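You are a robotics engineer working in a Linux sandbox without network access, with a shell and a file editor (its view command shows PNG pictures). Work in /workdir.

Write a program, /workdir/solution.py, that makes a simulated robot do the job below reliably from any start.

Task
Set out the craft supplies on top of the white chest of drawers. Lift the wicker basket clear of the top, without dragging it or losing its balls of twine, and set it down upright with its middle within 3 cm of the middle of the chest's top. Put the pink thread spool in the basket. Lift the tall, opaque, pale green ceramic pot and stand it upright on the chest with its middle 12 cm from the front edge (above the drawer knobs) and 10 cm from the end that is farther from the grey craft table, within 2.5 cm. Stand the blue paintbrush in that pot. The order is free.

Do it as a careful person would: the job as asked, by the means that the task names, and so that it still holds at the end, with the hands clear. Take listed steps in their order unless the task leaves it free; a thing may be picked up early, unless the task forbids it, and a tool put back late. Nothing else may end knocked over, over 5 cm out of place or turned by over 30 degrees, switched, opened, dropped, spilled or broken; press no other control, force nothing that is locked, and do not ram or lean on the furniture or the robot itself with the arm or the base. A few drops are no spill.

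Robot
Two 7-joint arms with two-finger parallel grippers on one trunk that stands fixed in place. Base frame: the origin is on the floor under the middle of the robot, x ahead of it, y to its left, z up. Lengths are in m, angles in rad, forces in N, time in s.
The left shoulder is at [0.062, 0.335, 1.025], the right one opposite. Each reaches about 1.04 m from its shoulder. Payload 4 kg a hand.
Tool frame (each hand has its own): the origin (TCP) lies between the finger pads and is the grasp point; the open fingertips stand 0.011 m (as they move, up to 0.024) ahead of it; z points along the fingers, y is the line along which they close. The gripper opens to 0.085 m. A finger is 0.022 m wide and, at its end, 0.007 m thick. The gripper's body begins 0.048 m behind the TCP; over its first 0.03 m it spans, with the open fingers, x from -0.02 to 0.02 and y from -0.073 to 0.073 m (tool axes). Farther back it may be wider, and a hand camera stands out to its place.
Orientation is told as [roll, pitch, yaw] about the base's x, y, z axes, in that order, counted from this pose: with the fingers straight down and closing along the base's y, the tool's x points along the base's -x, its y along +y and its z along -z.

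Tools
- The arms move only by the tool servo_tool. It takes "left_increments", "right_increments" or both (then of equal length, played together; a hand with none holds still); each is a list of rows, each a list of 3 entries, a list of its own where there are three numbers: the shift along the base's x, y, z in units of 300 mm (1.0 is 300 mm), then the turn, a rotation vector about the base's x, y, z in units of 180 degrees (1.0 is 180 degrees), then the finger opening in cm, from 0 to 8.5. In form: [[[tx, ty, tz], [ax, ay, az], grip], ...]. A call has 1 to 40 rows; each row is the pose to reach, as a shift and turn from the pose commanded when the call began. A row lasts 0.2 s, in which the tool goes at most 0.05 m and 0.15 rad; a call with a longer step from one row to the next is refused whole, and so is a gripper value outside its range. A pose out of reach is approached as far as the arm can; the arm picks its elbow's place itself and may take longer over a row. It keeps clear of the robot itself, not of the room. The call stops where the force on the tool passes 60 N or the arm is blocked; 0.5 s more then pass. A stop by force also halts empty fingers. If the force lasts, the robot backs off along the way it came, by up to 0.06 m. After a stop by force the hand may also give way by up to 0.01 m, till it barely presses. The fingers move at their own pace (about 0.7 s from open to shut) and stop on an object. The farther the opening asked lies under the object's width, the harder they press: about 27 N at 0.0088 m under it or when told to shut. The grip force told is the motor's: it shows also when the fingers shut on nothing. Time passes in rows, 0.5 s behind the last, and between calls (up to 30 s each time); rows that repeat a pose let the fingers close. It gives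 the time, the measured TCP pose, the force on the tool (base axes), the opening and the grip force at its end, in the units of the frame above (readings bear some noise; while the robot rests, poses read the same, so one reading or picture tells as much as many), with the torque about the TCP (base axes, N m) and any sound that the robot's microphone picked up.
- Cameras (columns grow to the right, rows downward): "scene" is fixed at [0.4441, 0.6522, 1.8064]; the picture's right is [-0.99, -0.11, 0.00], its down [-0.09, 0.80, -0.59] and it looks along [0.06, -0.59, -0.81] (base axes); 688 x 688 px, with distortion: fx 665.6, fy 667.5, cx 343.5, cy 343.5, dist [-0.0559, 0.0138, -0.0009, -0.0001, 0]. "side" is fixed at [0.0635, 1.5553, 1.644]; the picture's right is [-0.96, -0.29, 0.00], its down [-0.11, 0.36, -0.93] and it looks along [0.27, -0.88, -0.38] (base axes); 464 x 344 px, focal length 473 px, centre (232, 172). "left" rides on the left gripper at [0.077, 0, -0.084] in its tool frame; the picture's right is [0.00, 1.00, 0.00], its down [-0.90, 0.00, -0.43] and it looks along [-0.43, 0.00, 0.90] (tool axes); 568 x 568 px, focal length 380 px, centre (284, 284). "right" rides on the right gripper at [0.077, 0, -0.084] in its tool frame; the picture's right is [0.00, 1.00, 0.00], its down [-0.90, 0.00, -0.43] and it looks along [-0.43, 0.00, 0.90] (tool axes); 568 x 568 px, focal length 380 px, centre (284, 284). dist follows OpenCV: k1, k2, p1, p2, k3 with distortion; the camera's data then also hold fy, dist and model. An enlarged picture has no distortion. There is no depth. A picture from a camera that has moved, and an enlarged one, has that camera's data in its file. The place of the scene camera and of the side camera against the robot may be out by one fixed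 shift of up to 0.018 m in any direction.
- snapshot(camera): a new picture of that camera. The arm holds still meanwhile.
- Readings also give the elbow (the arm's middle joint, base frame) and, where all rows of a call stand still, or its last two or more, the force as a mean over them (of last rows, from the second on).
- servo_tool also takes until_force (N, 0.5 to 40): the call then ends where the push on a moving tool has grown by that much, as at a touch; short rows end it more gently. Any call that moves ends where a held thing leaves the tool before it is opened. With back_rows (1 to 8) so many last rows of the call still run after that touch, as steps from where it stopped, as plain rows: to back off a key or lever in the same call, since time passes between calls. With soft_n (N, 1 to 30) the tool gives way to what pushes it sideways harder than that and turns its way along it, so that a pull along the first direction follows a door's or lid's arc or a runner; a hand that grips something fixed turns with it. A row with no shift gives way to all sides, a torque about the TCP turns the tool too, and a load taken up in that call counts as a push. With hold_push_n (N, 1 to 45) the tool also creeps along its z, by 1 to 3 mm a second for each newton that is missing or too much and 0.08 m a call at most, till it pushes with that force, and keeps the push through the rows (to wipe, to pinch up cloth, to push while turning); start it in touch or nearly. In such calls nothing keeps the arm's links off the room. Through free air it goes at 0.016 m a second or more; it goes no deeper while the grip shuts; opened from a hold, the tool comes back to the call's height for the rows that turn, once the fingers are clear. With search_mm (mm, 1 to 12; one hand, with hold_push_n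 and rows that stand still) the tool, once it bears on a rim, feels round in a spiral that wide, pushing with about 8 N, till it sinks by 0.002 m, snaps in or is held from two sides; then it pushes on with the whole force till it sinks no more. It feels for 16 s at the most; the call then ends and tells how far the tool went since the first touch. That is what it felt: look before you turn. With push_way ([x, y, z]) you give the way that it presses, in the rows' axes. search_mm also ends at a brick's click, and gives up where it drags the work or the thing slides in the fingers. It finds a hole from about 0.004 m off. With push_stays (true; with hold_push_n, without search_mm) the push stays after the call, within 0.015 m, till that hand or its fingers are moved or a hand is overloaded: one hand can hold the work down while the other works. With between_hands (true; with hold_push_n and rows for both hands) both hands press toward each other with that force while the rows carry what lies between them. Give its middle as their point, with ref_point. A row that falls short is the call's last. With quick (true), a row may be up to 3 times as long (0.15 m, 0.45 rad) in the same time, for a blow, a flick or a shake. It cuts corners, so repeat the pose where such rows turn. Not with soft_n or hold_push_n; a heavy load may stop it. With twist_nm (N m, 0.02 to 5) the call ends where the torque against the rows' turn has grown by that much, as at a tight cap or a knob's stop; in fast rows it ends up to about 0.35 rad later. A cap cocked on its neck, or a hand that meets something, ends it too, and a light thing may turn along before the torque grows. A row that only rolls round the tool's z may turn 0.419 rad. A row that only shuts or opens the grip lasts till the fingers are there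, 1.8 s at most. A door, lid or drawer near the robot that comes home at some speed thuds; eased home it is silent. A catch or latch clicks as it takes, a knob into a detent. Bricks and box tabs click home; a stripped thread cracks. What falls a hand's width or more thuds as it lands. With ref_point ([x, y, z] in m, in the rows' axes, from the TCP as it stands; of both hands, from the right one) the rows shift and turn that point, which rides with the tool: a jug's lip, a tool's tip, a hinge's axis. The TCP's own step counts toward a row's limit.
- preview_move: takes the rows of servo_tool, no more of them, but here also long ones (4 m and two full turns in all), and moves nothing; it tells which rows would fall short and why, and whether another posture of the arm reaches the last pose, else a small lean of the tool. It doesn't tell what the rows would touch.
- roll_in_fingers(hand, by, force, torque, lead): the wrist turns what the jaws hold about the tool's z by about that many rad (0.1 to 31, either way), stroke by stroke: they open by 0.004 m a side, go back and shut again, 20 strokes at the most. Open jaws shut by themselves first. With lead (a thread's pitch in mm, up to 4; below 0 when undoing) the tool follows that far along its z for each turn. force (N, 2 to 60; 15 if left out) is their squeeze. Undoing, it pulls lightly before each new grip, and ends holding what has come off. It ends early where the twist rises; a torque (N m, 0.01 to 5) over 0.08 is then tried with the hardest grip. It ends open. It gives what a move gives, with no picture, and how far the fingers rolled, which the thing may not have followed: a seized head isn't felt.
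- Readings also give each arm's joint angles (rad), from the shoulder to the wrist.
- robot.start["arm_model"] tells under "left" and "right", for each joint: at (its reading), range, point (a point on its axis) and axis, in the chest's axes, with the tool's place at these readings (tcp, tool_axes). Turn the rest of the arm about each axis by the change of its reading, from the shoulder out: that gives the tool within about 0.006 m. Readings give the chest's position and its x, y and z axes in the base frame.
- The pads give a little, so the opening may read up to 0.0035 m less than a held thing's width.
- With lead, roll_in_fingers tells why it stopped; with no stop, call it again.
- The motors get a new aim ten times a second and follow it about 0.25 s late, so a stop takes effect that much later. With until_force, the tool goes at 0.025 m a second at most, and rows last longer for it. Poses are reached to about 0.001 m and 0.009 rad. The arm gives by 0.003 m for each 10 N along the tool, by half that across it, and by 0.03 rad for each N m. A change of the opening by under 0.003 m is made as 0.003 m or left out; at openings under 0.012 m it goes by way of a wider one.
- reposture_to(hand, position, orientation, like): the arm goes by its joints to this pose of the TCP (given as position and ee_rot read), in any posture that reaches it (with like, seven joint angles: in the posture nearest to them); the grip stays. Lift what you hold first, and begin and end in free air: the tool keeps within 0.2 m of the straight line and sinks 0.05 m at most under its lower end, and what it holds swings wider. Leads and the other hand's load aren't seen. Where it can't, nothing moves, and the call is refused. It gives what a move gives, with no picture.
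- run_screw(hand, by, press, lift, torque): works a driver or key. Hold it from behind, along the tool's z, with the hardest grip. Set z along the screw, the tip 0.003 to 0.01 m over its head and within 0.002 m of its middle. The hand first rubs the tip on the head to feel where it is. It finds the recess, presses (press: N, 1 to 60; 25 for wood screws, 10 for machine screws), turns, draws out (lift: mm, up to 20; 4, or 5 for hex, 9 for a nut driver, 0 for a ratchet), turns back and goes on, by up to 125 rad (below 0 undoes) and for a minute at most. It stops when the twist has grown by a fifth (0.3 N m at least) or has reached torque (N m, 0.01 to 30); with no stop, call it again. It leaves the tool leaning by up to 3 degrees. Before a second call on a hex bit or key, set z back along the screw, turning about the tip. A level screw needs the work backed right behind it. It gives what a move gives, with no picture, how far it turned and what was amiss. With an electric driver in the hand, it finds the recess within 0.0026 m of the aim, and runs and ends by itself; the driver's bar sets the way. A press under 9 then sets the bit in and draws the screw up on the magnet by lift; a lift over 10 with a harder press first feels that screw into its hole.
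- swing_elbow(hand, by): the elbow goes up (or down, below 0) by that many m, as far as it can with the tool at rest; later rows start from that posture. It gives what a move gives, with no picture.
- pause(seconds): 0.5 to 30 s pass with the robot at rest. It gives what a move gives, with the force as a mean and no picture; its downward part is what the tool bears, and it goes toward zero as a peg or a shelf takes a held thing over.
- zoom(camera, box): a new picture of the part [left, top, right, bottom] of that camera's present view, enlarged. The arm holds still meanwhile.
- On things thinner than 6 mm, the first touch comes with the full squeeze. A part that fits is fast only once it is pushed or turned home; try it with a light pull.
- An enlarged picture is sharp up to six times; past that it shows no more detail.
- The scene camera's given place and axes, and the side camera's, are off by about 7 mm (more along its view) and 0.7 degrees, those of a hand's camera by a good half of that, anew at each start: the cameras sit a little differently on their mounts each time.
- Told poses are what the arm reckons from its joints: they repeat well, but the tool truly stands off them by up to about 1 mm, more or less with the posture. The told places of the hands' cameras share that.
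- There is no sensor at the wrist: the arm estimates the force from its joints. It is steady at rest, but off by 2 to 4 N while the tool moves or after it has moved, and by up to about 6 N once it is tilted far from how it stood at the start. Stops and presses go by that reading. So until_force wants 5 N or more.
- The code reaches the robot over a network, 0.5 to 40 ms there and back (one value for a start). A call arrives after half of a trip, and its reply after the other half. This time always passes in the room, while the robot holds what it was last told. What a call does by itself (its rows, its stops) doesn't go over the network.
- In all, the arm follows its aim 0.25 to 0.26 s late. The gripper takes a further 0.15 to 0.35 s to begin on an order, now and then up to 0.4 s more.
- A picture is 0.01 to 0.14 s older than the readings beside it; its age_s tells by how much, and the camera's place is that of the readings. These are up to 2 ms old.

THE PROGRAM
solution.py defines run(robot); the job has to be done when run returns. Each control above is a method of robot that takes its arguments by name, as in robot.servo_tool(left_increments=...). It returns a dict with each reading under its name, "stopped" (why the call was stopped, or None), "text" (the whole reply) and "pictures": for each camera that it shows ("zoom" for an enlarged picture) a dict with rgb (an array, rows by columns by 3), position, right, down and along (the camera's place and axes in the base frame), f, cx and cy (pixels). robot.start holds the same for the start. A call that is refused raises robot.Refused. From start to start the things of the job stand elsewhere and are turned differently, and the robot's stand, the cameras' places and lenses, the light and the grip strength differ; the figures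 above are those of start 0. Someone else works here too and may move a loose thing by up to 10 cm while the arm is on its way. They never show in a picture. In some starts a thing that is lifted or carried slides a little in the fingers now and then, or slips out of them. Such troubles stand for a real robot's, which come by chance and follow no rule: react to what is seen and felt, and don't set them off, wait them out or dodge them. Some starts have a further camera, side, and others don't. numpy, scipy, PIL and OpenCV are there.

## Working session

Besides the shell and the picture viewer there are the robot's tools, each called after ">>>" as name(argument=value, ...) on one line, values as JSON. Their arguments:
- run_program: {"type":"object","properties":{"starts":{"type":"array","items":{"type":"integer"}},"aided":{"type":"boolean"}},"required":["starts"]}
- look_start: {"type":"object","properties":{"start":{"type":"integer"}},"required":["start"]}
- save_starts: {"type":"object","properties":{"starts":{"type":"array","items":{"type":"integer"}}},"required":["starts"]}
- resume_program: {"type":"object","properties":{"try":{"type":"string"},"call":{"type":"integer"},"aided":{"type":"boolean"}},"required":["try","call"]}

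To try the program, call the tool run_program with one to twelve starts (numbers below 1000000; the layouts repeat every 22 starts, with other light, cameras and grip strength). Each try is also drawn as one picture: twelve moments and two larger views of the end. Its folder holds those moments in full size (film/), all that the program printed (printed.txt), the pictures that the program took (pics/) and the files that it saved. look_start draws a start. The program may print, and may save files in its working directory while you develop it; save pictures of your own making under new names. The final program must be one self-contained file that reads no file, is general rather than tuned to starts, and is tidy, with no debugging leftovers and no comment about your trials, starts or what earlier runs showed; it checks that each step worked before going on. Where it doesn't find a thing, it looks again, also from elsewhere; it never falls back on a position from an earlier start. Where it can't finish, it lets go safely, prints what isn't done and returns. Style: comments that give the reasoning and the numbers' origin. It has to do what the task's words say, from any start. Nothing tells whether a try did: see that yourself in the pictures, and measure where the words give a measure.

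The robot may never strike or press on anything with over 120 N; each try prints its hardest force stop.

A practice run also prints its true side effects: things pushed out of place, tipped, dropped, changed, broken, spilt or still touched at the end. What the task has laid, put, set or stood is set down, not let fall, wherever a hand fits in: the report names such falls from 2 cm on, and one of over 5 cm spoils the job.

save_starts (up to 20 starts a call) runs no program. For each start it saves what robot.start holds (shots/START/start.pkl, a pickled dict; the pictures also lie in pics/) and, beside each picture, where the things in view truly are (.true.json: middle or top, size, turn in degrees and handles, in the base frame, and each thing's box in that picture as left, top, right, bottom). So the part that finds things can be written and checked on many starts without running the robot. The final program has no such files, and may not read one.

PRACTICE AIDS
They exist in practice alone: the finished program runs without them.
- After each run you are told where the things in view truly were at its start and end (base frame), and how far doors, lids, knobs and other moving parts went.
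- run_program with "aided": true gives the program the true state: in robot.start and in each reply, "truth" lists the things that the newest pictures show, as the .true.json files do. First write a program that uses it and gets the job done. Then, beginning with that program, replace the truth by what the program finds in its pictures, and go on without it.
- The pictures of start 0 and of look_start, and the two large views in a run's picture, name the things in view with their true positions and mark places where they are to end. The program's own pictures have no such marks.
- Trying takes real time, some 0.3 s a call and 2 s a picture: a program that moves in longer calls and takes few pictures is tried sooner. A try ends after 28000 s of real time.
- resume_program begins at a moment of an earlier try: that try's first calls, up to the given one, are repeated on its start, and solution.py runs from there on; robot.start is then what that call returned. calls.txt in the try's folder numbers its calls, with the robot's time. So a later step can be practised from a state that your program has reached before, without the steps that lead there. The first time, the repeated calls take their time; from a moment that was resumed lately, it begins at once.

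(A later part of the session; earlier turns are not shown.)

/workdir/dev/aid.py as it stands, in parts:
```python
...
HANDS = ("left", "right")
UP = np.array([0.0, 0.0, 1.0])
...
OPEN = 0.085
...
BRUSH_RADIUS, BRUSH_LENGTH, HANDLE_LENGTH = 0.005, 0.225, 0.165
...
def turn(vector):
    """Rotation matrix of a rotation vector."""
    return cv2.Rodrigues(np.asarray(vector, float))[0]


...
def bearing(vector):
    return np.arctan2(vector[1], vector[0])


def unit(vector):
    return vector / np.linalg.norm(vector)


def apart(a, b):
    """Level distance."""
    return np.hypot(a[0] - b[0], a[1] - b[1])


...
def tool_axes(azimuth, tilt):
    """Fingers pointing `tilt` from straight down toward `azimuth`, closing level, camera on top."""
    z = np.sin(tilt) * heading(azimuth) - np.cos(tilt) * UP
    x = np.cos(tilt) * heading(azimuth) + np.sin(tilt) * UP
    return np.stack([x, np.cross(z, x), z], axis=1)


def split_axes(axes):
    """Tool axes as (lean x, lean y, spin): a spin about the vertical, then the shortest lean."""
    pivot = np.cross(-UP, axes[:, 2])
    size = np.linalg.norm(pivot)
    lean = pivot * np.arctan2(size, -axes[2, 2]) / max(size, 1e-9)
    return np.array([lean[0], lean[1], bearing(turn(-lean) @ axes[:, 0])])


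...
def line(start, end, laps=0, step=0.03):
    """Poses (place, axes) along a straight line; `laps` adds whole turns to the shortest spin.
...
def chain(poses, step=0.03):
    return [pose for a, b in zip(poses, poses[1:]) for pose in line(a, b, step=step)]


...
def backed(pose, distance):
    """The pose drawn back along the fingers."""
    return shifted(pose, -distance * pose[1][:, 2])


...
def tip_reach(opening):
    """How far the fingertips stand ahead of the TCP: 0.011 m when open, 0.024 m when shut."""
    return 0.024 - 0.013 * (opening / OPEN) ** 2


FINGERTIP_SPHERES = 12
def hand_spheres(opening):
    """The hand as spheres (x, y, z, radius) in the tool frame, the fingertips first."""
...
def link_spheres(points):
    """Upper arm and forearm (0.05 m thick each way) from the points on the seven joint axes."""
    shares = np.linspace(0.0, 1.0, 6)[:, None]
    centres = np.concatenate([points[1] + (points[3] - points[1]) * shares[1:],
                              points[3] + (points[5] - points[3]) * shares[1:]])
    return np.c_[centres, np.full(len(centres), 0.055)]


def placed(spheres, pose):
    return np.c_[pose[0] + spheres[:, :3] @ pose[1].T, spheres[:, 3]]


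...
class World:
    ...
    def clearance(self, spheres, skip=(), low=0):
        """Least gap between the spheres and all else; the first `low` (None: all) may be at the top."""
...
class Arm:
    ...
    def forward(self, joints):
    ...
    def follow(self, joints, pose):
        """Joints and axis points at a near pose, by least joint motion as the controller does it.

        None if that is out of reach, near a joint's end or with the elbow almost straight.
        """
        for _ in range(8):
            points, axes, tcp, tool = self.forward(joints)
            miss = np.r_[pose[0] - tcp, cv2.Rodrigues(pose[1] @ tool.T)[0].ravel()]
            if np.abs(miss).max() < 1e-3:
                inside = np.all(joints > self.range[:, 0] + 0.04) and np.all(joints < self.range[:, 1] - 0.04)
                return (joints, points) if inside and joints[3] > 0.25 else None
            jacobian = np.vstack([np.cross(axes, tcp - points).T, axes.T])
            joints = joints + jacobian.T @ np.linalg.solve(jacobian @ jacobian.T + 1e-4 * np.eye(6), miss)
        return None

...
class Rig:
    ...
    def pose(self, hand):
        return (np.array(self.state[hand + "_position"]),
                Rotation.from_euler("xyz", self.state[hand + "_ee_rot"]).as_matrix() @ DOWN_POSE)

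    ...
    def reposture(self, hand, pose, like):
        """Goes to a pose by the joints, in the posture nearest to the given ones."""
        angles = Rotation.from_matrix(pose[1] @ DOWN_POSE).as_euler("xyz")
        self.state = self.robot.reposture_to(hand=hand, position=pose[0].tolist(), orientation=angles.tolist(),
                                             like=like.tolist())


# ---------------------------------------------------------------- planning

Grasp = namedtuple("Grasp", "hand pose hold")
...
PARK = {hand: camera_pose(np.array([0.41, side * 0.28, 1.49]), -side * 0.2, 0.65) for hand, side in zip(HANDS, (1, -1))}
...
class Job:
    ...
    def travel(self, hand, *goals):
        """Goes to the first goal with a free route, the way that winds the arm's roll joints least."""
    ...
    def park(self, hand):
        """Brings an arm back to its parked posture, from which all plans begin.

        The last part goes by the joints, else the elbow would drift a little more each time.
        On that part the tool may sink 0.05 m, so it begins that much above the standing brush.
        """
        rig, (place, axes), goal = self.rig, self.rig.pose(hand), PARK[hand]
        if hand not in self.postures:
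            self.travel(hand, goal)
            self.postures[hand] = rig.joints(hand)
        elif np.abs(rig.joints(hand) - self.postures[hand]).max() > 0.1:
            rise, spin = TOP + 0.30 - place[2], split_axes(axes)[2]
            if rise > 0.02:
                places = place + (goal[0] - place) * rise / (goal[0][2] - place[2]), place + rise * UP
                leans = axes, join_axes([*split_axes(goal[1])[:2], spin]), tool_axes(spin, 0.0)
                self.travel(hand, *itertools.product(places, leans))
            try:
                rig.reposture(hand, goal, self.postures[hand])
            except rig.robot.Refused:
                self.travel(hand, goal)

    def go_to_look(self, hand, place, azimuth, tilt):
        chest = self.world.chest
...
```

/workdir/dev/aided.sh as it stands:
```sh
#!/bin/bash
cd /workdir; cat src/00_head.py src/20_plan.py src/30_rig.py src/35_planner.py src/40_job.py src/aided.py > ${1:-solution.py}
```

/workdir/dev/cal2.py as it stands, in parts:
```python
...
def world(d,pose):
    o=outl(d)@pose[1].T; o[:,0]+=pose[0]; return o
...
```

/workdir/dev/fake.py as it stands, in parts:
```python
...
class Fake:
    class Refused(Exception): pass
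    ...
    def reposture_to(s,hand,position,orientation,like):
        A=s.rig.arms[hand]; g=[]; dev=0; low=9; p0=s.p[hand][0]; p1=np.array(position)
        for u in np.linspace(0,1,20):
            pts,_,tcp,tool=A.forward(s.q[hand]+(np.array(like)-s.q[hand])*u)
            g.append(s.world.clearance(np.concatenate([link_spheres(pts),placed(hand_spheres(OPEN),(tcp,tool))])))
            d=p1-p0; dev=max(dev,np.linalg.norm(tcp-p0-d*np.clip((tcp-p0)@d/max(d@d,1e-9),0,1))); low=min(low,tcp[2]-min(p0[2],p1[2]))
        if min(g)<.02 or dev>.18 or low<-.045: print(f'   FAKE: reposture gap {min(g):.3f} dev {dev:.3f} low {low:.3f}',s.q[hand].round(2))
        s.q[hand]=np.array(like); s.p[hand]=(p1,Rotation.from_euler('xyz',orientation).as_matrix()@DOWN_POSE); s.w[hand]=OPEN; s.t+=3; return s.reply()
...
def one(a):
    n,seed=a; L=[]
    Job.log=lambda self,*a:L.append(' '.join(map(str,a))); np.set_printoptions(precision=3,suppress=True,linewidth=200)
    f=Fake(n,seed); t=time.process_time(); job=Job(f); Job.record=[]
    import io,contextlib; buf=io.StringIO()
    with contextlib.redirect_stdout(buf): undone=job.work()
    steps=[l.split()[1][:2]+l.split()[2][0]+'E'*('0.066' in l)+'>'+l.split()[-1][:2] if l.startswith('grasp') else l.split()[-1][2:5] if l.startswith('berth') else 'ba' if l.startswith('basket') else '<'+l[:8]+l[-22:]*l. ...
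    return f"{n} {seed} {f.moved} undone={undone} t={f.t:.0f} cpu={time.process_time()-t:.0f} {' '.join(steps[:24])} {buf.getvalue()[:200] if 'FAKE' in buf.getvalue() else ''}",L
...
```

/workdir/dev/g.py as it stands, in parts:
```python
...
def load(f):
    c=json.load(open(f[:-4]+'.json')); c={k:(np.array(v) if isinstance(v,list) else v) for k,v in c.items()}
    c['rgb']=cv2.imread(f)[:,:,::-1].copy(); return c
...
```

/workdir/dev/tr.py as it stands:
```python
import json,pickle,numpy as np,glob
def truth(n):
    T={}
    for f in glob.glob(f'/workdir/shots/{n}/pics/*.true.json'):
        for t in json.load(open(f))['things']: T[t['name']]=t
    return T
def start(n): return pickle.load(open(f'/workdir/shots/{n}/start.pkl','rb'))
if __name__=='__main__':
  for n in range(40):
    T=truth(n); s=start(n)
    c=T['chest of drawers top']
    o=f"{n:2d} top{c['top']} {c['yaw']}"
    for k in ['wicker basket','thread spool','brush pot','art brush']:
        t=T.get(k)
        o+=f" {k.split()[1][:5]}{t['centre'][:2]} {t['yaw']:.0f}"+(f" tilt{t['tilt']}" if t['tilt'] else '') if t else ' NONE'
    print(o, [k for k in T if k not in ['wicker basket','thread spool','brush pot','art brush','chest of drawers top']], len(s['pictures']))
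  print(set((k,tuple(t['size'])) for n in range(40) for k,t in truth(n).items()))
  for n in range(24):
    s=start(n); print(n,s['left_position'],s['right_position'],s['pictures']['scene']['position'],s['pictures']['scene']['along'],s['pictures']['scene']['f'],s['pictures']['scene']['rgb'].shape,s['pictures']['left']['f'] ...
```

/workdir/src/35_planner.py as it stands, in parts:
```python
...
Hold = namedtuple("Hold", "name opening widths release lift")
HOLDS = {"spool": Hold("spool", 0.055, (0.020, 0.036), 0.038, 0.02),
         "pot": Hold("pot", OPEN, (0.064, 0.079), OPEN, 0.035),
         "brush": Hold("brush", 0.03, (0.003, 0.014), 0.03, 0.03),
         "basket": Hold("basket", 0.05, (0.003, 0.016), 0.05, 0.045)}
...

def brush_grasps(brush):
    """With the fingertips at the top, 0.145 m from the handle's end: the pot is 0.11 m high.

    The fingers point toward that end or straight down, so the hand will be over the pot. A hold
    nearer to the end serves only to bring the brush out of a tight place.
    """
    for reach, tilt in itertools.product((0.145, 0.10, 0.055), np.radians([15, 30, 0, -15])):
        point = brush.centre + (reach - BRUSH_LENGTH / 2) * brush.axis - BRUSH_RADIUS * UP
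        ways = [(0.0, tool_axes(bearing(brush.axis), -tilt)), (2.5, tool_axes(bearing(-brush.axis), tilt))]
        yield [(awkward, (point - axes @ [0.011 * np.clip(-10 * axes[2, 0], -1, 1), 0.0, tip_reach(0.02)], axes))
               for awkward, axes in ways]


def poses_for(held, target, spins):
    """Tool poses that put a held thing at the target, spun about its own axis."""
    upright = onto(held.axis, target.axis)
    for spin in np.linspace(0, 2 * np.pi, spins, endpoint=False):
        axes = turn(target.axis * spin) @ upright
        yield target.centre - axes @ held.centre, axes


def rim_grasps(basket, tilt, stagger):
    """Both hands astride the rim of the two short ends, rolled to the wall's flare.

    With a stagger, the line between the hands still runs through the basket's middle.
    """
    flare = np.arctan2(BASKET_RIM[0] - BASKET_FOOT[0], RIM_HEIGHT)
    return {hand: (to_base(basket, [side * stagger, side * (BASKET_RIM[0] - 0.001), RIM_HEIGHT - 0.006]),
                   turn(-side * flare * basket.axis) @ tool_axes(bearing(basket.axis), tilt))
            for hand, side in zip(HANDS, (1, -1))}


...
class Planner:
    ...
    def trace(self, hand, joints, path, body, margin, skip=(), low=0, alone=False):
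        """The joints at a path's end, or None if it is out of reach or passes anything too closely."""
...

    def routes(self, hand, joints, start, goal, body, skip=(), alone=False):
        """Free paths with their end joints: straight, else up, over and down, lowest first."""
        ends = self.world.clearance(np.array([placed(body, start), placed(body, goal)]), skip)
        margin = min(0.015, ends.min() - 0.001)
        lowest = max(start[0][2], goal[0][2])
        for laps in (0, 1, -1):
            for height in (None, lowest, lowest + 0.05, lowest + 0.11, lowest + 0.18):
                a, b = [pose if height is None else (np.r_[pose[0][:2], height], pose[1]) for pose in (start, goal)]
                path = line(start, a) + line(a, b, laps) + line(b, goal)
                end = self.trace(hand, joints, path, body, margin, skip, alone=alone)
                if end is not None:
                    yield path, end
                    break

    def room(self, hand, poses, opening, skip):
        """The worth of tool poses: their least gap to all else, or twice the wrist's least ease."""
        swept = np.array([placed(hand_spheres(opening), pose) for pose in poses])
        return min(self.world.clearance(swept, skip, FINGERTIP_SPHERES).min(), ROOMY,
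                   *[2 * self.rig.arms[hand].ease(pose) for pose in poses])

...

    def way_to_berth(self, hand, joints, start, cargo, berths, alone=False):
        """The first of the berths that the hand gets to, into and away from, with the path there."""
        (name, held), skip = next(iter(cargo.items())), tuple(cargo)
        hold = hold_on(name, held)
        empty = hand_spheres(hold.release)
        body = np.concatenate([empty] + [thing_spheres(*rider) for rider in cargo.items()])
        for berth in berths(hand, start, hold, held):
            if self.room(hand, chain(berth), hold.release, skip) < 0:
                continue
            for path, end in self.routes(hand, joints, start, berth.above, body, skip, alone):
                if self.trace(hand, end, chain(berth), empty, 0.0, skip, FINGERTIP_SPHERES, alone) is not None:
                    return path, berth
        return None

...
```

```bash
cd /workdir; grep -v "undone=\[\]" dev/fake1.out | grep -c "'pot', \["; grep -c "('pot', \[" dev/fake1.out; python - <<'E'
s=open('src/35_planner.py').read()
a=s.index('def brush_grasps'); b=s.index('def poses_for')
s=s[:a]+'''def brush_grasps(brush):
    """With the fingertips at the top, 0.145 m from the handle's end: the pot is 0.11 m high.

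    The fingers point toward that end or straight down, so the hand will be over the pot. A roll
    of 12 degrees about the brush adds reach, and still lets the upper finger get below its
    middle. A hold nearer to the end serves only to bring the brush out of a tight place.
    """
    tip, outer = tip_reach(HOLDS["brush"].opening), HOLDS["brush"].opening / 2 + 0.007
    for roll, reach, tilt in itertools.product((0.0, 0.21, -0.21), (0.145, 0.10, 0.055), np.radians([15, 30, 0, -15, -30])):
        point, group = brush.centre + (reach - BRUSH_LENGTH / 2) * brush.axis, []
        for awkward, side in ((0.0, 1), (2.5, -1)):
            axes = turn(roll * brush.axis) @ tool_axes(bearing(side * brush.axis), -side * tilt)
            place = point - axes @ [0.011 * np.sign(side * tilt), 0.0, tip]
            lowest = place[2] + tip * axes[2, 2] - np.abs(axes[2, :2]) @ [0.011, outer]
            group.append((awkward, backed((place, axes), (lowest - point[2] + BRUSH_RADIUS) / axes[2, 2])))
        yield group


'''+s[b:]
s=s.replace('Hold("brush", 0.03, (0.003, 0.014), 0.03, 0.03)','Hold("brush", 0.024, (0.003, 0.014), 0.03, 0.03)')
a=s.index('    def routes(self'); b=s.index('    def room(self')
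s=s[:a]+'''    def routes(self, hand, joints, start, goal, body, skip=(), loaded=False):
        """Free paths with their end joints: one for each way round that the hand can spin."""
        ends = self.world.clearance(np.array([placed(body, start), placed(body, goal)]), skip)
        margin = min(0.015, ends.min() - 0.001)
        for laps in (0, 1, -1):
            for path in itertools.chain(low_paths(start, goal, laps) if loaded else (), high_paths(start, goal, laps)):
                end = self.trace(hand, joints, path, body, margin, skip)
                if end is not None:
                    yield path, end
                    break

'''+s[b:]
s=s.replace('''def rim_grasps(''','''def low_paths(start, goal, laps):
    """Paths that keep a load low, where a slip does no harm, and rise only at the last; latest first."""
    spun = turn((split_axes(goal[1])[2] - split_axes(start[1])[2]) * UP) @ start[1]
    for share in np.linspace(1, 0, int(apart(start[0], goal[0]) / 0.02) + 1):
        x, y, _ = start[0] + share * (goal[0] - start[0])
        low, high = (np.array([x, y, start[0][2]]), spun), (np.array([x, y, goal[0][2]]), goal[1])
        yield line(start, low, laps) + chain([low, high, goal], step=0.04)


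def high_paths(start, goal, laps):
    """The straight path, then paths that go up, over and down; lowest first."""
    yield line(start, goal, laps)
    for height in max(start[0][2], goal[0][2]) + np.array([0.0, 0.05, 0.11, 0.18]):
        a, b = [(np.r_[place[:2], height], axes) for place, axes in (start, goal)]
        yield line(start, a) + line(a, b, laps) + line(b, goal)


def rim_grasps(''')
s=s.replace("def way_to_berth(self, hand, joints, start, cargo, berths, alone=False):","def way_to_berth(self, hand, joints, start, cargo, berths):")
s=s.replace("berth.above, body, skip, alone):","berth.above, body, skip, loaded=True):")
s=s.replace("empty, 0.0, skip, FINGERTIP_SPHERES, alone) is not None","empty, 0.0, skip, FINGERTIP_SPHERES) is not None")
open('src/35_planner.py','w').write(s)
E
sh dev/aided.sh dev/aid.py; time timeout 560 python dev/fake.py "range(22)" "[0,-3]" 2>&1 | sed 's/<NOWAY no way to move the /<NW /g' | cut -c1-170
```

```text
15
22
0 0 None undone=[] t=158 cpu=5 spl>ba 013 013 pol>go 02 02 brr>po 015 015 ba 
1 0 None undone=[] t=193 cpu=16 spl>ba 008 008 brr>sp 02 02 pol>go 02 02 brr>po 014 014 ba 
2 0 None undone=[] t=161 cpu=6 spl>ba 013 013 pol>go 02 02 brr>po 015 015 ba 
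3 0 None undone=[] t=149 cpu=4 spl>ba 012 012 pol>go 02 02 brr>po 015 015 ba 
4 0 None undone=[] t=155 cpu=14 spl>ba 008 008 pol>go 02 02 brr>po 015 015 ba 
5 0 None undone=[] t=150 cpu=6 spl>ba 010 010 pol>go 02 02 brr>po 014 014 ba 
6 0 None undone=[] t=149 cpu=4 spl>ba 014 014 pol>go 02 02 brr>po 015 015 ba 
7 0 None undone=[] t=160 cpu=13 spl>ba 007 007 pol>go 02 02 brr>po 015 015 ba 
8 0 None undone=[] t=150 cpu=6 spl>ba 010 010 pol>go 02 02 brr>po 012 012 ba 
9 0 None undone=[] t=153 cpu=9 spl>ba 008 008 pol>go 02 02 brr>po 02 02 ba 
10 0 None undone=[] t=162 cpu=8 spl>ba 012 012 pol>go 02 02 brr>po 013 013 ba 
11 0 None undone=[] t=151 cpu=5 spl>ba 012 012 pol>go 02 02 brr>po 015 015 ba 
12 0 None undone=[] t=161 cpu=8 spl>ba 012 012 pol>go 02 02 brr>po 013 013 ba 
13 0 None undone=[] t=149 cpu=17 spl>ba 010 010 pol>go 02 02 brr>po 02 02 ba 
14 0 None undone=[] t=154 cpu=6 spl>ba 014 014 pol>go 02 02 brr>po 02 02 ba    FAKE: reposture gap -0.004 dev 0.190 low -0.175 [ 1.92  1.27  1.98  2.34 -0.06  0.13 -0.98]

15 0 None undone=[] t=153 cpu=12 spl>ba 008 008 pol>go 02 02 brr>po 015 015 ba 
16 0 None undone=[] t=151 cpu=11 spl>ba 007 007 pol>go 02 02 brr>po 02 02 ba 
17 0 None undone=[] t=151 cpu=7 spl>ba 010 010 pol>go 02 02 brr>po 014 014 ba    FAKE: reposture gap -0.042 dev 0.260 low 0.000 [ 0.3  -0.28  0.44  2.22  2.15 -0.35 -1.94

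18 0 None undone=[] t=150 cpu=22 spl>ba 010 010 pol>go 02 02 brr>po 014 014 ba 
19 0 None undone=[] t=151 cpu=4 spl>ba 012 012 pol>go 02 02 brr>po 015 015 ba 
20 0 None undone=[] t=152 cpu=9 spl>ba 006 006 pol>go 02 02 brr>po 015 015 ba 
21 0 None undone=[] t=161 cpu=7 spl>ba 014 014 pol>go 02 02 brr>po 015 015 ba 
0 -3 ('brush', [-0.156, 0.004], -66, 0.007) undone=[] t=149 cpu=4 spl>ba 013 013 pol>go 02 02 brr>po 015 015 ba 
1 -3 ('brush', [-0.114, -0.038], -162, 0.101) undone=[] t=164 cpu=12 spl>ba 008 008 pol>go 02 02 brr>po 015 015 ba 
2 -3 ('brush', [0.035, -0.319], 10, 0.085) undone=[] t=153 cpu=15 spl>ba 013 013 pol>go 02 02 brr>po 011 011 ba    FAKE: reposture gap -0.025 dev 0.254 low -0.242 [ 1.74 

3 -3 ('brush', [0.025, -0.338], -52, 0.087) undone=[] t=149 cpu=5 spl>ba 012 012 pol>go 02 02 brr>po 02 02 ba    FAKE: reposture gap 0.067 dev 0.107 low -0.092 [ 1.71  1.

4 -3 ('brush', [-0.05, 0.013], 102, 0.032) undone=[] t=156 cpu=20 spl>ba 008 008 pol>go 02 02 brr>po 013 013 ba    FAKE: reposture gap -0.001 dev 0.275 low -0.266 [ 1.68 

5 -3 ('brush', [0.064, 0.059], -173, 0.01) undone=['brush', 'basket'] t=73 cpu=6 spl>ba 010 010 <NW brush> pol>go 02 02 <NW brush> <NW brush> <NOWAY this in the basket's 
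6 -3 ('brush', [-0.003, -0.247], -84, 0.143) undone=[] t=151 cpu=57 spl>ba 014 014 pol>go 02 02 brr>po 013 013 ba 
7 -3 ('brush', [-0.165, -0.051], -168, 0.039) undone=[] t=162 cpu=13 spl>ba 007 007 pol>go 02 02 brr>po 015 015 ba 
8 -3 ('brush', [-0.133, -0.055], 116, 0.025) undone=[] t=153 cpu=16 spl>ba 010 010 pol>go 02 02 brr>po 013 013 ba 
9 -3 ('brush', [0.07, -0.353], 57, 0.067) undone=[] t=161 cpu=14 spl>ba 008 008 pol>go 02 02 brr>po 02 02 ba    FAKE: reposture gap 0.053 dev 0.212 low -0.082 [ 1.63  1.4

10 -3 ('brush', [0.1, -0.13], -10, 0.019) undone=[] t=153 cpu=4 spl>ba 012 012 pol>go 02 02 brr>po 011 011 ba    FAKE: reposture gap 0.018 dev 0.238 low -0.157 [ 1.7   1.

11 -3 ('brush', [0.05, -0.037], 1, 0.068) undone=[] t=153 cpu=5 spl>ba 012 012 pol>go 02 02 brr>po 011 011 ba    FAKE: reposture gap 0.012 dev 0.216 low -0.147 [ 1.71  1.

12 -3 ('brush', [0.097, -0.053], -31, 0.036) undone=[] t=153 cpu=7 spl>ba 012 012 pol>go 02 02 brr>po 013 013 ba    FAKE: reposture gap 0.013 dev 0.220 low -0.142 [ 1.71 

13 -3 ('brush', [-0.168, -0.097], 140, 0.084) undone=[] t=154 cpu=3 spl>ba 010 010 pol>go 02 02 brr>po 014 014 ba 
14 -3 ('brush', [0.095, -0.288], 106, 0.1) undone=[] t=168 cpu=11 spl>ba 014 014 pol>go 02 02 brr>po 017 017 ba 
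15 -3 ('brush', [-0.113, -0.335], 40, 0.106) undone=[] t=187 cpu=11 spl>ba 008 008 brr>sp 02 02 pol>go 02 02 brr>po 014 014 ba 
16 -3 ('brush', [0.09, -0.336], -114, 0.076) undone=[] t=152 cpu=9 spl>ba 007 007 pol>go 02 02 brr>po 017 017 ba 
17 -3 ('brush', [-0.004, -0.022], -38, 0.001) undone=['brush', 'basket'] t=76 cpu=4 spl>ba 010 010 <NW brush> pol>go 02 02 <NW brush> <NW brush> <NOWAY this in the basket
18 -3 ('brush', [0.082, -0.28], 1, 0.035) undone=[] t=149 cpu=5 spl>ba 010 010 pol>go 02 02 brr>po 02 02 ba    FAKE: reposture gap 0.006 dev 0.181 low -0.153 [ 1.84  1.22

19 -3 ('brush', [-0.09, 0.035], -30, 0.061) undone=[] t=152 cpu=13 spl>ba 012 012 pol>go 02 02 brr>po 02 02 ba 
20 -3 ('brush', [-0.173, -0.003], 159, 0.05) undone=[] t=157 cpu=12 spl>ba 006 006 pol>go 02 02 brr>po 013 013 ba 
21 -3 ('brush', [-0.13, -0.078], 175, 0.087) undone=[] t=160 cpu=4 spl>ba 014 014 pol>go 02 02 brr>po 015 015 ba 
real	3m51.414s
user	7m30.109s
sys	0m0.663s
```

```bash
cd /workdir; cat > dev/t3.py <<'E'
import sys; sys.path.insert(0,'/workdir/dev')
from fake import *
import fake
o=Fake.servo_tool
def st(s,**k):
    r=o(s,**k)
    for h in HANDS:
        if k.get(h+'_increments') and len(k[h+'_increments'])>5 and h==sys.argv[3]: print(h,len(k[h+'_increments']),s.p[h][0].round(2),np.degrees(split_axes(s.p[h][1])).round(),s.q[h].round(2),s.rig.arms[h].forward(s.q[h])[0][3].round(2),'H' if h in s.held else '',file=sys.stderr)
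    return r
Fake.servo_tool=st
print(one((int(sys.argv[1]),int(sys.argv[2])))[0])
E
python dev/t3.py 14 0 right; python dev/t3.py 17 0 right; python -c "
import sys; sys.path.insert(0,'dev')
from tr import start
print(start(0)['arm_model']['right']['range'])"
```

```text
14 0 None undone=[] t=154 cpu=4 spl>ba 014 014 pol>go 02 02 brr>po 02 02 ba    FAKE: reposture gap -0.004 dev 0.190 low -0.175 [ 1.92  1.27  1.98  2.34 -0.06  0.13 -0.98]

17 0 None undone=[] t=151 cpu=5 spl>ba 010 010 pol>go 02 02 brr>po 014 014 ba    FAKE: reposture gap -0.042 dev 0.260 low 0.000 [ 0.3  -0.28  0.44  2.22  2.15 -0.35 -1.94]

[[-3.05433, 3.05433], [-2.19911, 2.19911], [-3.05433, 3.05433], [0.03491, 2.53073], [-3.05433, 3.05433], [-2.04204, 2.04204], [-3.05433, 3.05433]]right 33 [ 0.4  -0.28  1.38] [  7. -36.  11.] [ 0.44 -0.24  0.2   1.16  0.06  1.57 -0.01] [-0.03 -0.38  1.43] 
right 18 [ 0.69 -0.13  0.98] [15. -1. 87.] [ 0.24  0.89  0.19  0.71 -0.4   1.5   1.41] [ 0.38 -0.26  1.29] 
right 10 [ 0.7  -0.12  0.94] [15. -1. 87.] [ 0.26  0.91  0.18  0.81 -0.41  1.39  1.43] [ 0.38 -0.25  1.28] 
right 12 [ 0.7  -0.11  0.88] [15. -1. 87.] [ 0.29  0.96  0.18  0.89 -0.42  1.26  1.45] [ 0.39 -0.24  1.26] 
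right 40 [ 0.58 -0.31  1.16] [-52. -74. -34.] [ 1.56  1.19  1.81  2.2  -0.08 -0.08 -1.02] [0.08 0.06 1.17] H
right 30 [ 0.57 -0.31  1.02] [-52. -74. -34.] [ 1.53  1.51  1.56  2.3  -0.28 -0.16 -1.22] [0.09 0.09 1.05] H
right 19 [0.69 0.06 1.06] [  7. -30.  -2.] [ 0.65  0.72  0.02  0.89  0.22  1.04 -0.73] [ 0.28 -0.17  1.34] 
right 10 [0.71 0.06 1.03] [  7. -30.  -2.] [ 0.63  0.8   0.02  0.86  0.22  0.99 -0.73] [ 0.31 -0.16  1.32] 
right 11 [0.74 0.07 0.98] [  7. -30.  -2.] [ 0.61  0.9   0.02  0.82  0.22  0.94 -0.72] [ 0.33 -0.15  1.29] 
right 18 [ 0.66 -0.17  1.02] [  7. -30.  -2.] [ 0.2   0.42 -0.1   1.54  0.11  0.64 -0.38] [ 0.23 -0.3   1.41] H
right 12 [ 0.66 -0.17  0.98] [  7. -30.  -2.] [ 0.21  0.47 -0.08  1.62  0.13  0.52 -0.4 ] [ 0.25 -0.3   1.4 ] H
right 7 [ 0.61 -0.18  1.07] [  7. -30.  -2.] [ 0.18  0.27 -0.11  1.62  0.09  0.72 -0.37] [ 0.17 -0.31  1.43] 
right 33 [ 0.4  -0.28  1.38] [  7. -36.  11.] [ 0.21 -0.23  0.08  1.16 -0.03  1.56  0.07] [-0.03 -0.35  1.43] 
right 16 [ 0.56 -0.11  0.98] [-13.   8.  59.] [ 0.43  0.8  -0.16  0.9   0.23  1.68  0.48] [ 0.34 -0.21  1.32] 
right 10 [ 0.55 -0.12  0.94] [-13.   8.  59.] [ 0.41  0.8  -0.16  1.05  0.24  1.54  0.46] [ 0.34 -0.22  1.32] 
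right 12 [ 0.54 -0.13  0.88] [-13.   8.  59.] [ 0.39  0.82 -0.16  1.2   0.25  1.37  0.44] [ 0.35 -0.22  1.31] 
right 27 [ 0.62 -0.3   1.14] [ 17. -58.  12.] [ 0.39  0.08  0.61  2.    1.69 -0.46 -1.56] [ 0.1  -0.32  1.44] H
right 30 [ 0.62 -0.3   1.01] [ 17. -58.  12.] [ 0.35  0.35  0.67  2.27  0.97 -0.76 -0.79] [ 0.2  -0.29  1.42] H
right 18 [ 0.74 -0.02  1.06] [  7. -30.  -2.] [ 0.44  0.72 -0.08  0.89  0.22  1.01 -0.59] [ 0.31 -0.22  1.34] 
right 10 [ 0.76 -0.02  1.03] [  7. -30.  -2.] [ 0.44  0.8  -0.08  0.86  0.22  0.97 -0.59] [ 0.34 -0.21  1.32] 
right 11 [ 0.79 -0.01  0.98] [  7. -30.  -2.] [ 0.43  0.9  -0.07  0.8   0.22  0.92 -0.58] [ 0.36 -0.2   1.29] 
right 12 [ 0.71 -0.17  1.02] [  7. -30.  -2.] [ 0.14  0.54 -0.16  1.36  0.15  0.71 -0.38] [ 0.27 -0.3   1.39] H
right 12 [ 0.71 -0.17  0.98] [  7. -30.  -2.] [ 0.15  0.57 -0.15  1.44  0.17  0.6  -0.4 ] [ 0.29 -0.3   1.38] H
right 7 [ 0.66 -0.18  1.07] [  7. -30.  -2.] [ 0.12  0.39 -0.18  1.45  0.13  0.77 -0.37] [ 0.22 -0.32  1.41] 
```

```bash
cd /workdir; python - <<'E'
s=open('src/20_plan.py').read()
s=s.replace('''        None if that is out of reach, near a joint's end or with the elbow almost straight.
''','''        None if that is out of reach, near a joint's end, with the elbow almost straight, or with
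        the elbow swung by over 60 degrees from above the line between shoulder and wrist.
''')
s=s.replace('''                return (joints, points) if inside and joints[3] > 0.25 else None
''','''                span = points[5] - points[1]
                upright = unit(np.cross(span, points[3] - points[1])) @ unit(np.cross(span, UP)) > 0.5
                return (joints, points) if inside and upright and joints[3] > 0.25 else None
''')
open('src/20_plan.py','w').write(s)

s=open('src/35_planner.py').read()
s=s.replace('''    def room(self, hand, poses''','''    def swing_is_free(self, hand, goal):
        """Whether the arm touches nothing when its joints turn evenly to these angles."""
        for joints in np.linspace(self.rig.joints(hand), goal, 20):
            points, _, *pose = self.rig.arms[hand].forward(joints)
            if self.world.clearance(np.concatenate([link_spheres(points), placed(hand_spheres(OPEN), pose)])) < 0.03:
                return False
        return True

    def room(self, hand, poses''')
open('src/35_planner.py','w').write(s)

s=open('src/40_job.py').read()
s=s.replace('''            try:
                rig.reposture(hand, goal, self.postures[hand])
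            except rig.robot.Refused:
                self.travel(hand, goal)
''','''            if not self.swing_home(hand):
                self.travel(hand, goal)
                self.swing_home(hand)

    def swing_home(self, hand):
        return (self.plan.swing_is_free(hand, self.postures[hand])
                and self.rig.reposture(hand, PARK[hand], self.postures[hand]))
''')
open('src/40_job.py','w').write(s)
s=open('src/30_rig.py').read()
s=s.replace('''        """Goes to a pose by the joints, in the posture nearest to the given ones."""''','''        """Goes to a pose by the joints, in the posture nearest to the given ones; tells whether it did."""''')
s=s.replace('''        self.state = self.robot.reposture_to(hand=hand, position=pose[0].tolist(), orientation=angles.tolist(),
                                             like=like.tolist())''','''        try:
            self.state = self.robot.reposture_to(hand=hand, position=pose[0].tolist(), orientation=angles.tolist(),
                                                 like=like.tolist())
        except self.robot.Refused:
            return False
        return not self.state["stopped"]''')
open('src/30_rig.py','w').write(s)
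s=open('dev/fake.py').read()
s=s.replace("        if min(g)<.02 or dev>.18 or low<-.045: print(","        if dev>.2 or low<-.05: raise s.Refused()\n        if min(g)<.02: print(")
open('dev/fake.py','w').write(s)
E
sh dev/aided.sh dev/aid.py; time timeout 560 python dev/fake.py "range(22)" "[0,-3]" 2>&1 | sed 's/<NOWAY no way to move the /<NW /g' | cut -c1-170 | grep -v "undone=\[\] t=1[456]. cpu=1\?. spl>ba ... ... pol>go 02 02 brr>po [0-9]* [0-9]* ba $"
```

```text
1 0 None undone=[] t=193 cpu=17 spl>ba 008 008 brr>sp 02 02 pol>go 02 02 brr>po 014 014 ba 
14 0 None undone=[] t=159 cpu=37 spl>ba 014 014 pol>go 02 02 brr>po 012 012 ba 
17 0 None undone=['basket'] t=116 cpu=9 spl>ba 010 010 pol>go 02 02 brr>po 014 014 <NOWAY noway to move the basket> 
18 0 None undone=[] t=150 cpu=24 spl>ba 010 010 pol>go 02 02 brr>po 014 014 ba 
20 0 None undone=[] t=153 cpu=53 <NW spool> pol>go 02 02 <NW spool> brr>po 015 015 <NW spool> ba spr>ba 007 007 
2 -3 ('brush', [0.035, -0.319], 10, 0.085) undone=[] t=164 cpu=21 spl>ba 013 013 pol>go 02 02 brr>po 02 02 ba 
4 -3 ('brush', [-0.05, 0.013], 102, 0.032) undone=[] t=174 cpu=23 spl>ba 008 008 pol>go 02 02 brr>po 014 013 ba 
5 -3 ('brush', [0.064, 0.059], -173, 0.01) undone=['brush', 'basket'] t=73 cpu=5 spl>ba 010 010 <NW brush> pol>go 02 02 <NW brush> <NW brush> <NOWAY this in the basket's 
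6 -3 ('brush', [-0.003, -0.247], -84, 0.143) undone=[] t=151 cpu=44 spl>ba 014 014 pol>go 02 02 brr>po 013 013 ba 
9 -3 ('brush', [0.07, -0.353], 57, 0.067) undone=[] t=161 cpu=22 spl>ba 008 008 pol>go 02 02 brr>po 02 02 ba 
10 -3 ('brush', [0.1, -0.13], -10, 0.019) undone=[] t=176 cpu=21 spl>ba 012 012 pol>go 02 02 brr>po 013 013 ba 
11 -3 ('brush', [0.05, -0.037], 1, 0.068) undone=[] t=176 cpu=21 spl>ba 012 012 pol>go 02 02 brr>po 013 013 ba 
12 -3 ('brush', [0.097, -0.053], -31, 0.036) undone=[] t=177 cpu=15 spl>ba 012 012 pol>go 02 02 brr>po 014 014 ba 
15 -3 ('brush', [-0.113, -0.335], 40, 0.106) undone=[] t=187 cpu=12 spl>ba 008 008 brr>sp 02 02 pol>go 02 02 brr>po 014 014 ba 
17 -3 ('brush', [-0.004, -0.022], -38, 0.001) undone=['brush', 'basket'] t=76 cpu=2 spl>ba 010 010 <NW brush> pol>go 02 02 <NW brush> <NW brush> <NOWAY this in the basket
18 -3 ('brush', [0.082, -0.28], 1, 0.035) undone=[] t=190 cpu=28 spl>ba 010 010 pol>go 02 02 brr>po 02 02 <SETBACK the brush could not be put in its pl> brr>po 014 014 ba
20 -3 ('brush', [-0.173, -0.003], 159, 0.05) undone=[] t=159 cpu=57 <NW spool> pol>go 02 02 <NW spool> brr>po 013 013 <NW spool> ba spr>ba 007 007 
real	5m37.140s
user	10m37.469s
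sys	0m0.595s
```

```bash
cd /workdir; python - <<'E'
import pickle,glob,numpy as np
np.set_printoptions(precision=2,suppress=True,linewidth=200)
for d in sorted(glob.glob('runs/01[01]_start*')):
    st,R=pickle.load(open(d+'/record.pkl','rb'))
    out=[]
    for r in R:
        q=np.array(r['state'][r['hand']+'_joint angles'])
        if (abs(q[2])>.9 or abs(q[4])>1.1) : out.append(f"{r['tag']} {r['hand'][0]} {q}")
    print(d[5:],'; '.join(out[-3:]))
E
```

```text
010_start1 confirm spool l [ 0.25  0.37 -0.43  2.01  1.11  0.54 -1.53]; confirm spool l [ 0.29  0.5  -0.35  1.99  1.31  0.48 -1.71]; above pot r [-0.54  0.23 -0.47  1.85 -1.27  0.29  1.47]
010_start10 
010_start11 above pot r [ 1.01  0.57  0.65  1.64  1.1   1.17 -2.03]
010_start12 above pot r [ 1.14  0.62  1.05  1.47  0.54  1.07 -1.52]
010_start2 above pot l [ 0.27  0.6   0.15  1.19 -1.18  1.12  1.56]; above pot r [ 1.18  0.69  1.18  1.46  0.42  1.04 -1.45]
010_start3 above pot r [ 1.    0.37  0.57  1.94  1.5   0.92 -2.18]
010_start4 confirm basket l [ 2.62 -0.94  2.29  0.87  0.58  0.93 -0.1 ]; confirm basket l [ 2.68 -1.04  2.31  0.78  0.62  0.9  -0.1 ]; lifted l [ 2.71 -1.03  2.29  0.65  0.62  1.03 -0.06]
010_start5 above pot r [ 1.19  0.73  0.88  1.83  1.38  1.02 -2.28]
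010_start6 above pot l [ 0.28  0.49  0.11  1.38 -1.19  1.05  1.63]
010_start7 confirm spool l [ 0.46  0.56 -0.54  1.74  1.11  0.83 -1.65]; confirm spool l [ 0.47  0.66 -0.47  1.73  1.21  0.74 -1.7 ]; above pot r [ 1.08  0.76  1.14  1.34  0.38  1.07 -1.54]
010_start8 above pot r [ 0.76  0.45  0.24  2.07  1.86  1.24 -2.55]
010_start9 confirm basket l [ 0.09  0.75  0.68  1.27 -1.2   0.77  0.94]; confirm basket l [ 0.07  0.87  0.63  1.17 -1.23  0.73  0.92]; lifted l [ 0.09  0.84  0.71  1.1  -1.17  0.81  0.81]
011_start13 above pot r [-0.28  0.07 -0.11  1.99 -1.37  0.4   1.53]
011_start14 above pot l [ 0.26  0.48  0.08  1.38 -1.17  1.04  1.63]; above pot r [1.15 0.44 0.63 2.27 1.94 1.17 0.49]
011_start15 confirm basket l [-0.17  0.62  0.15  1.47 -1.11  0.41  1.1 ]; confirm basket l [-0.15  0.75  0.15  1.35 -1.12  0.39  1.07]
011_start16 above pot r [ 0.88  0.55  0.52  1.94  1.86  1.04 -2.56]
011_start17 above basket l [-2.61 -1.11 -1.97  0.55 -0.42  1.22 -0.85]; confirm pot l [-0.22  0.23 -0.38  2.27  1.83  0.16 -1.89]; above pot r [ 0.85  0.34  0.37  1.92  1.52  1.   -2.15]
011_start18 above pot r [-0.3   0.07 -0.14  2.   -1.42  0.39  1.58]
011_start19 above pot r [ 0.89  0.35  0.43  1.93  1.52  0.98 -2.16]
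011_start20 confirm basket l [-2.73 -0.73 -2.09  1.31 -1.19  0.96  0.76]; confirm basket l [-2.76 -0.82 -2.13  1.26 -1.25  0.93  0.76]; confirm basket l [-2.8  -0.93 -2.16  1.18 -1.32  0.9   0.76]
011_start21 above basket l [ 0.48  1.07  1.42  0.51 -0.9   1.58 -0.67]; confirm pot l [ 0.27  0.14  0.03  2.36  1.86  0.15 -2.05]; above pot l [ 0.6   0.53  0.65  1.4  -1.42  1.26  1.7 ]
011_start3 above pot r [ 0.99  0.36  0.56  1.92  1.49  0.92 -2.15]
```

```bash
cd /workdir; python - <<'E'
import pickle,glob,numpy as np
np.set_printoptions(precision=2,suppress=True,linewidth=200)
for d in sorted(glob.glob('runs/01[01]_start*')):
    st,R=pickle.load(open(d+'/record.pkl','rb'))
    print(d[9:].ljust(8),*[np.array(st[h+'_joint angles'])[[0,1,2,6]] for h in('left','right')],'->',*[np.array(R[0]['state'][h+'_joint angles'])[[0,1,2,4,6]] for h in('left','right')], np.array(st['left_position']))
E
```

```text
start1   [ 0.39  0.02 -0.13  2.62] [ 0.57  0.09 -0.01  2.56] -> [-0.03 -0.23 -0.04 -0.13  0.14] [ 0.18 -0.23  0.07 -0.04  0.08] [0.33 0.17 1.18]
start10  [ 0.02  0.02 -0.16  2.96] [ 0.57  0.14 -0.06  2.51] -> [-0.29 -0.23 -0.19 -0.22  0.22] [ 0.2  -0.23  0.08 -0.03  0.07] [0.37 0.27 1.18]
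start11  [ 0.46 -0.01 -0.04  2.64] [ 0.67  0.25 -0.07  2.41] -> [ 0.02 -0.23 -0.02 -0.1   0.12] [ 0.38 -0.24  0.18  0.03  0.02] [0.33 0.18 1.18]
start12  [-0.    0.05 -0.24  2.9 ] [ 0.65  0.18 -0.01  2.48] -> [-0.31 -0.23 -0.2  -0.23  0.23] [ 0.35 -0.23  0.16  0.03  0.03] [0.38 0.26 1.18]
start2   [0.81 0.   0.31 2.64] [0.66 0.18 0.   2.49] -> [ 0.41 -0.24  0.18  0.06  0.  ] [ 0.35 -0.24  0.16  0.02  0.03] [0.33 0.18 1.21]
start3   [ 0.08  0.06 -0.17  2.9 ] [ 0.69  0.22 -0.01  2.45] -> [-0.22 -0.23 -0.15 -0.19  0.2 ] [ 0.4  -0.24  0.18  0.05  0.01] [0.38 0.25 1.18]
start4   [ 2.27 -0.56  1.22  2.23] [ 0.55  0.16 -0.09  2.51] -> [ 1.08 -0.32  0.48  0.37 -0.24] [ 0.2  -0.23  0.07 -0.03  0.07] [0.38 0.25 1.18]
start5   [ 0.16  0.02 -0.02  2.96] [ 0.61  0.26 -0.14  2.4 ] -> [-0.13 -0.23 -0.1  -0.16  0.17] [ 0.27 -0.24  0.12 -0.01  0.05] [0.37 0.27 1.21]
start6   [ 0.75 -0.04  0.29  2.68] [ 0.56  0.15 -0.07  2.51] -> [ 0.35 -0.24  0.15  0.03  0.03] [ 0.21 -0.23  0.08 -0.03  0.07] [0.31 0.21 1.25]
start7   [ 0.4   0.06 -0.17  2.58] [ 0.59  0.11 -0.01  2.54] -> [-0.01 -0.23 -0.04 -0.12  0.14] [ 0.22 -0.23  0.09 -0.02  0.07] [0.34 0.16 1.18]
start8   [ 0.48  0.02 -0.02  2.63] [ 0.58  0.09 -0.01  2.56] -> [ 0.07 -0.23  0.01 -0.08  0.11] [ 0.19 -0.23  0.08 -0.04  0.07] [0.33 0.18 1.21]
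start9   [ 1.5  -0.17  1.16  2.82] [ 0.65  0.23 -0.06  2.43] -> [ 0.7  -0.26  0.34  0.17 -0.09] [ 0.36 -0.24  0.15  0.03  0.02] [0.36 0.29 1.18]
start13  [0.62 0.04 0.09 2.61] [ 0.56  0.15 -0.09  2.5 ] -> [ 0.21 -0.23  0.08 -0.03  0.07] [ 0.19 -0.23  0.07 -0.04  0.08] [0.34 0.16 1.18]
start14  [ 0.69 -0.01  0.21  2.66] [0.71 0.23 0.02 2.45] -> [ 0.26 -0.23  0.11 -0.01  0.05] [ 0.43 -0.24  0.19  0.07 -0.01] [0.32 0.19 1.23]
start15  [0.65 0.03 0.12 2.61] [ 0.58  0.13 -0.05  2.52] -> [ 0.23 -0.23  0.09 -0.02  0.06] [ 0.21 -0.23  0.08 -0.04  0.07] [0.34 0.16 1.18]
start16  [ 0.44 -0.01 -0.05  2.65] [ 0.56  0.13 -0.06  2.53] -> [ 0.   -0.23 -0.03 -0.11  0.13] [ 0.2  -0.23  0.08 -0.03  0.07] [0.33 0.18 1.18]
start17  [-0.02  0.06 -0.27  2.89] [ 0.54  0.12 -0.07  2.54] -> [-0.33 -0.23 -0.21 -0.23  0.23] [ 0.17 -0.23  0.06 -0.04  0.07] [0.38 0.25 1.18]
start18  [ 0.52  0.05 -0.03  2.59] [ 0.57  0.08 -0.01  2.57] -> [ 0.11 -0.23  0.03 -0.07  0.1 ] [ 0.18 -0.23  0.07 -0.04  0.07] [0.34 0.16 1.18]
start19  [ 0.3   0.02 -0.23  2.61] [ 0.58  0.11 -0.01  2.54] -> [-0.12 -0.23 -0.1  -0.15  0.17] [ 0.21 -0.23  0.08 -0.02  0.07] [0.34 0.17 1.18]
start20  [-0.69  0.25 -1.27  2.62] [ 0.65  0.18 -0.    2.48] -> [-1.33 -0.35 -0.58 -0.72  0.59] [ 0.36 -0.24  0.16  0.03  0.03] [0.39 0.24 1.18]
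start21  [ 1.54 -0.12  0.94  2.57] [ 0.68  0.24 -0.04  2.43] -> [ 0.85 -0.28  0.39  0.25 -0.15] [ 0.39 -0.24  0.18  0.05  0.01] [0.31 0.21 1.23]
start3   [ 0.08  0.06 -0.17  2.9 ] [ 0.69  0.22 -0.01  2.45] -> [-0.22 -0.23 -0.16 -0.19  0.19] [ 0.4  -0.24  0.18  0.05  0.01] [0.38 0.25 1.18]
```

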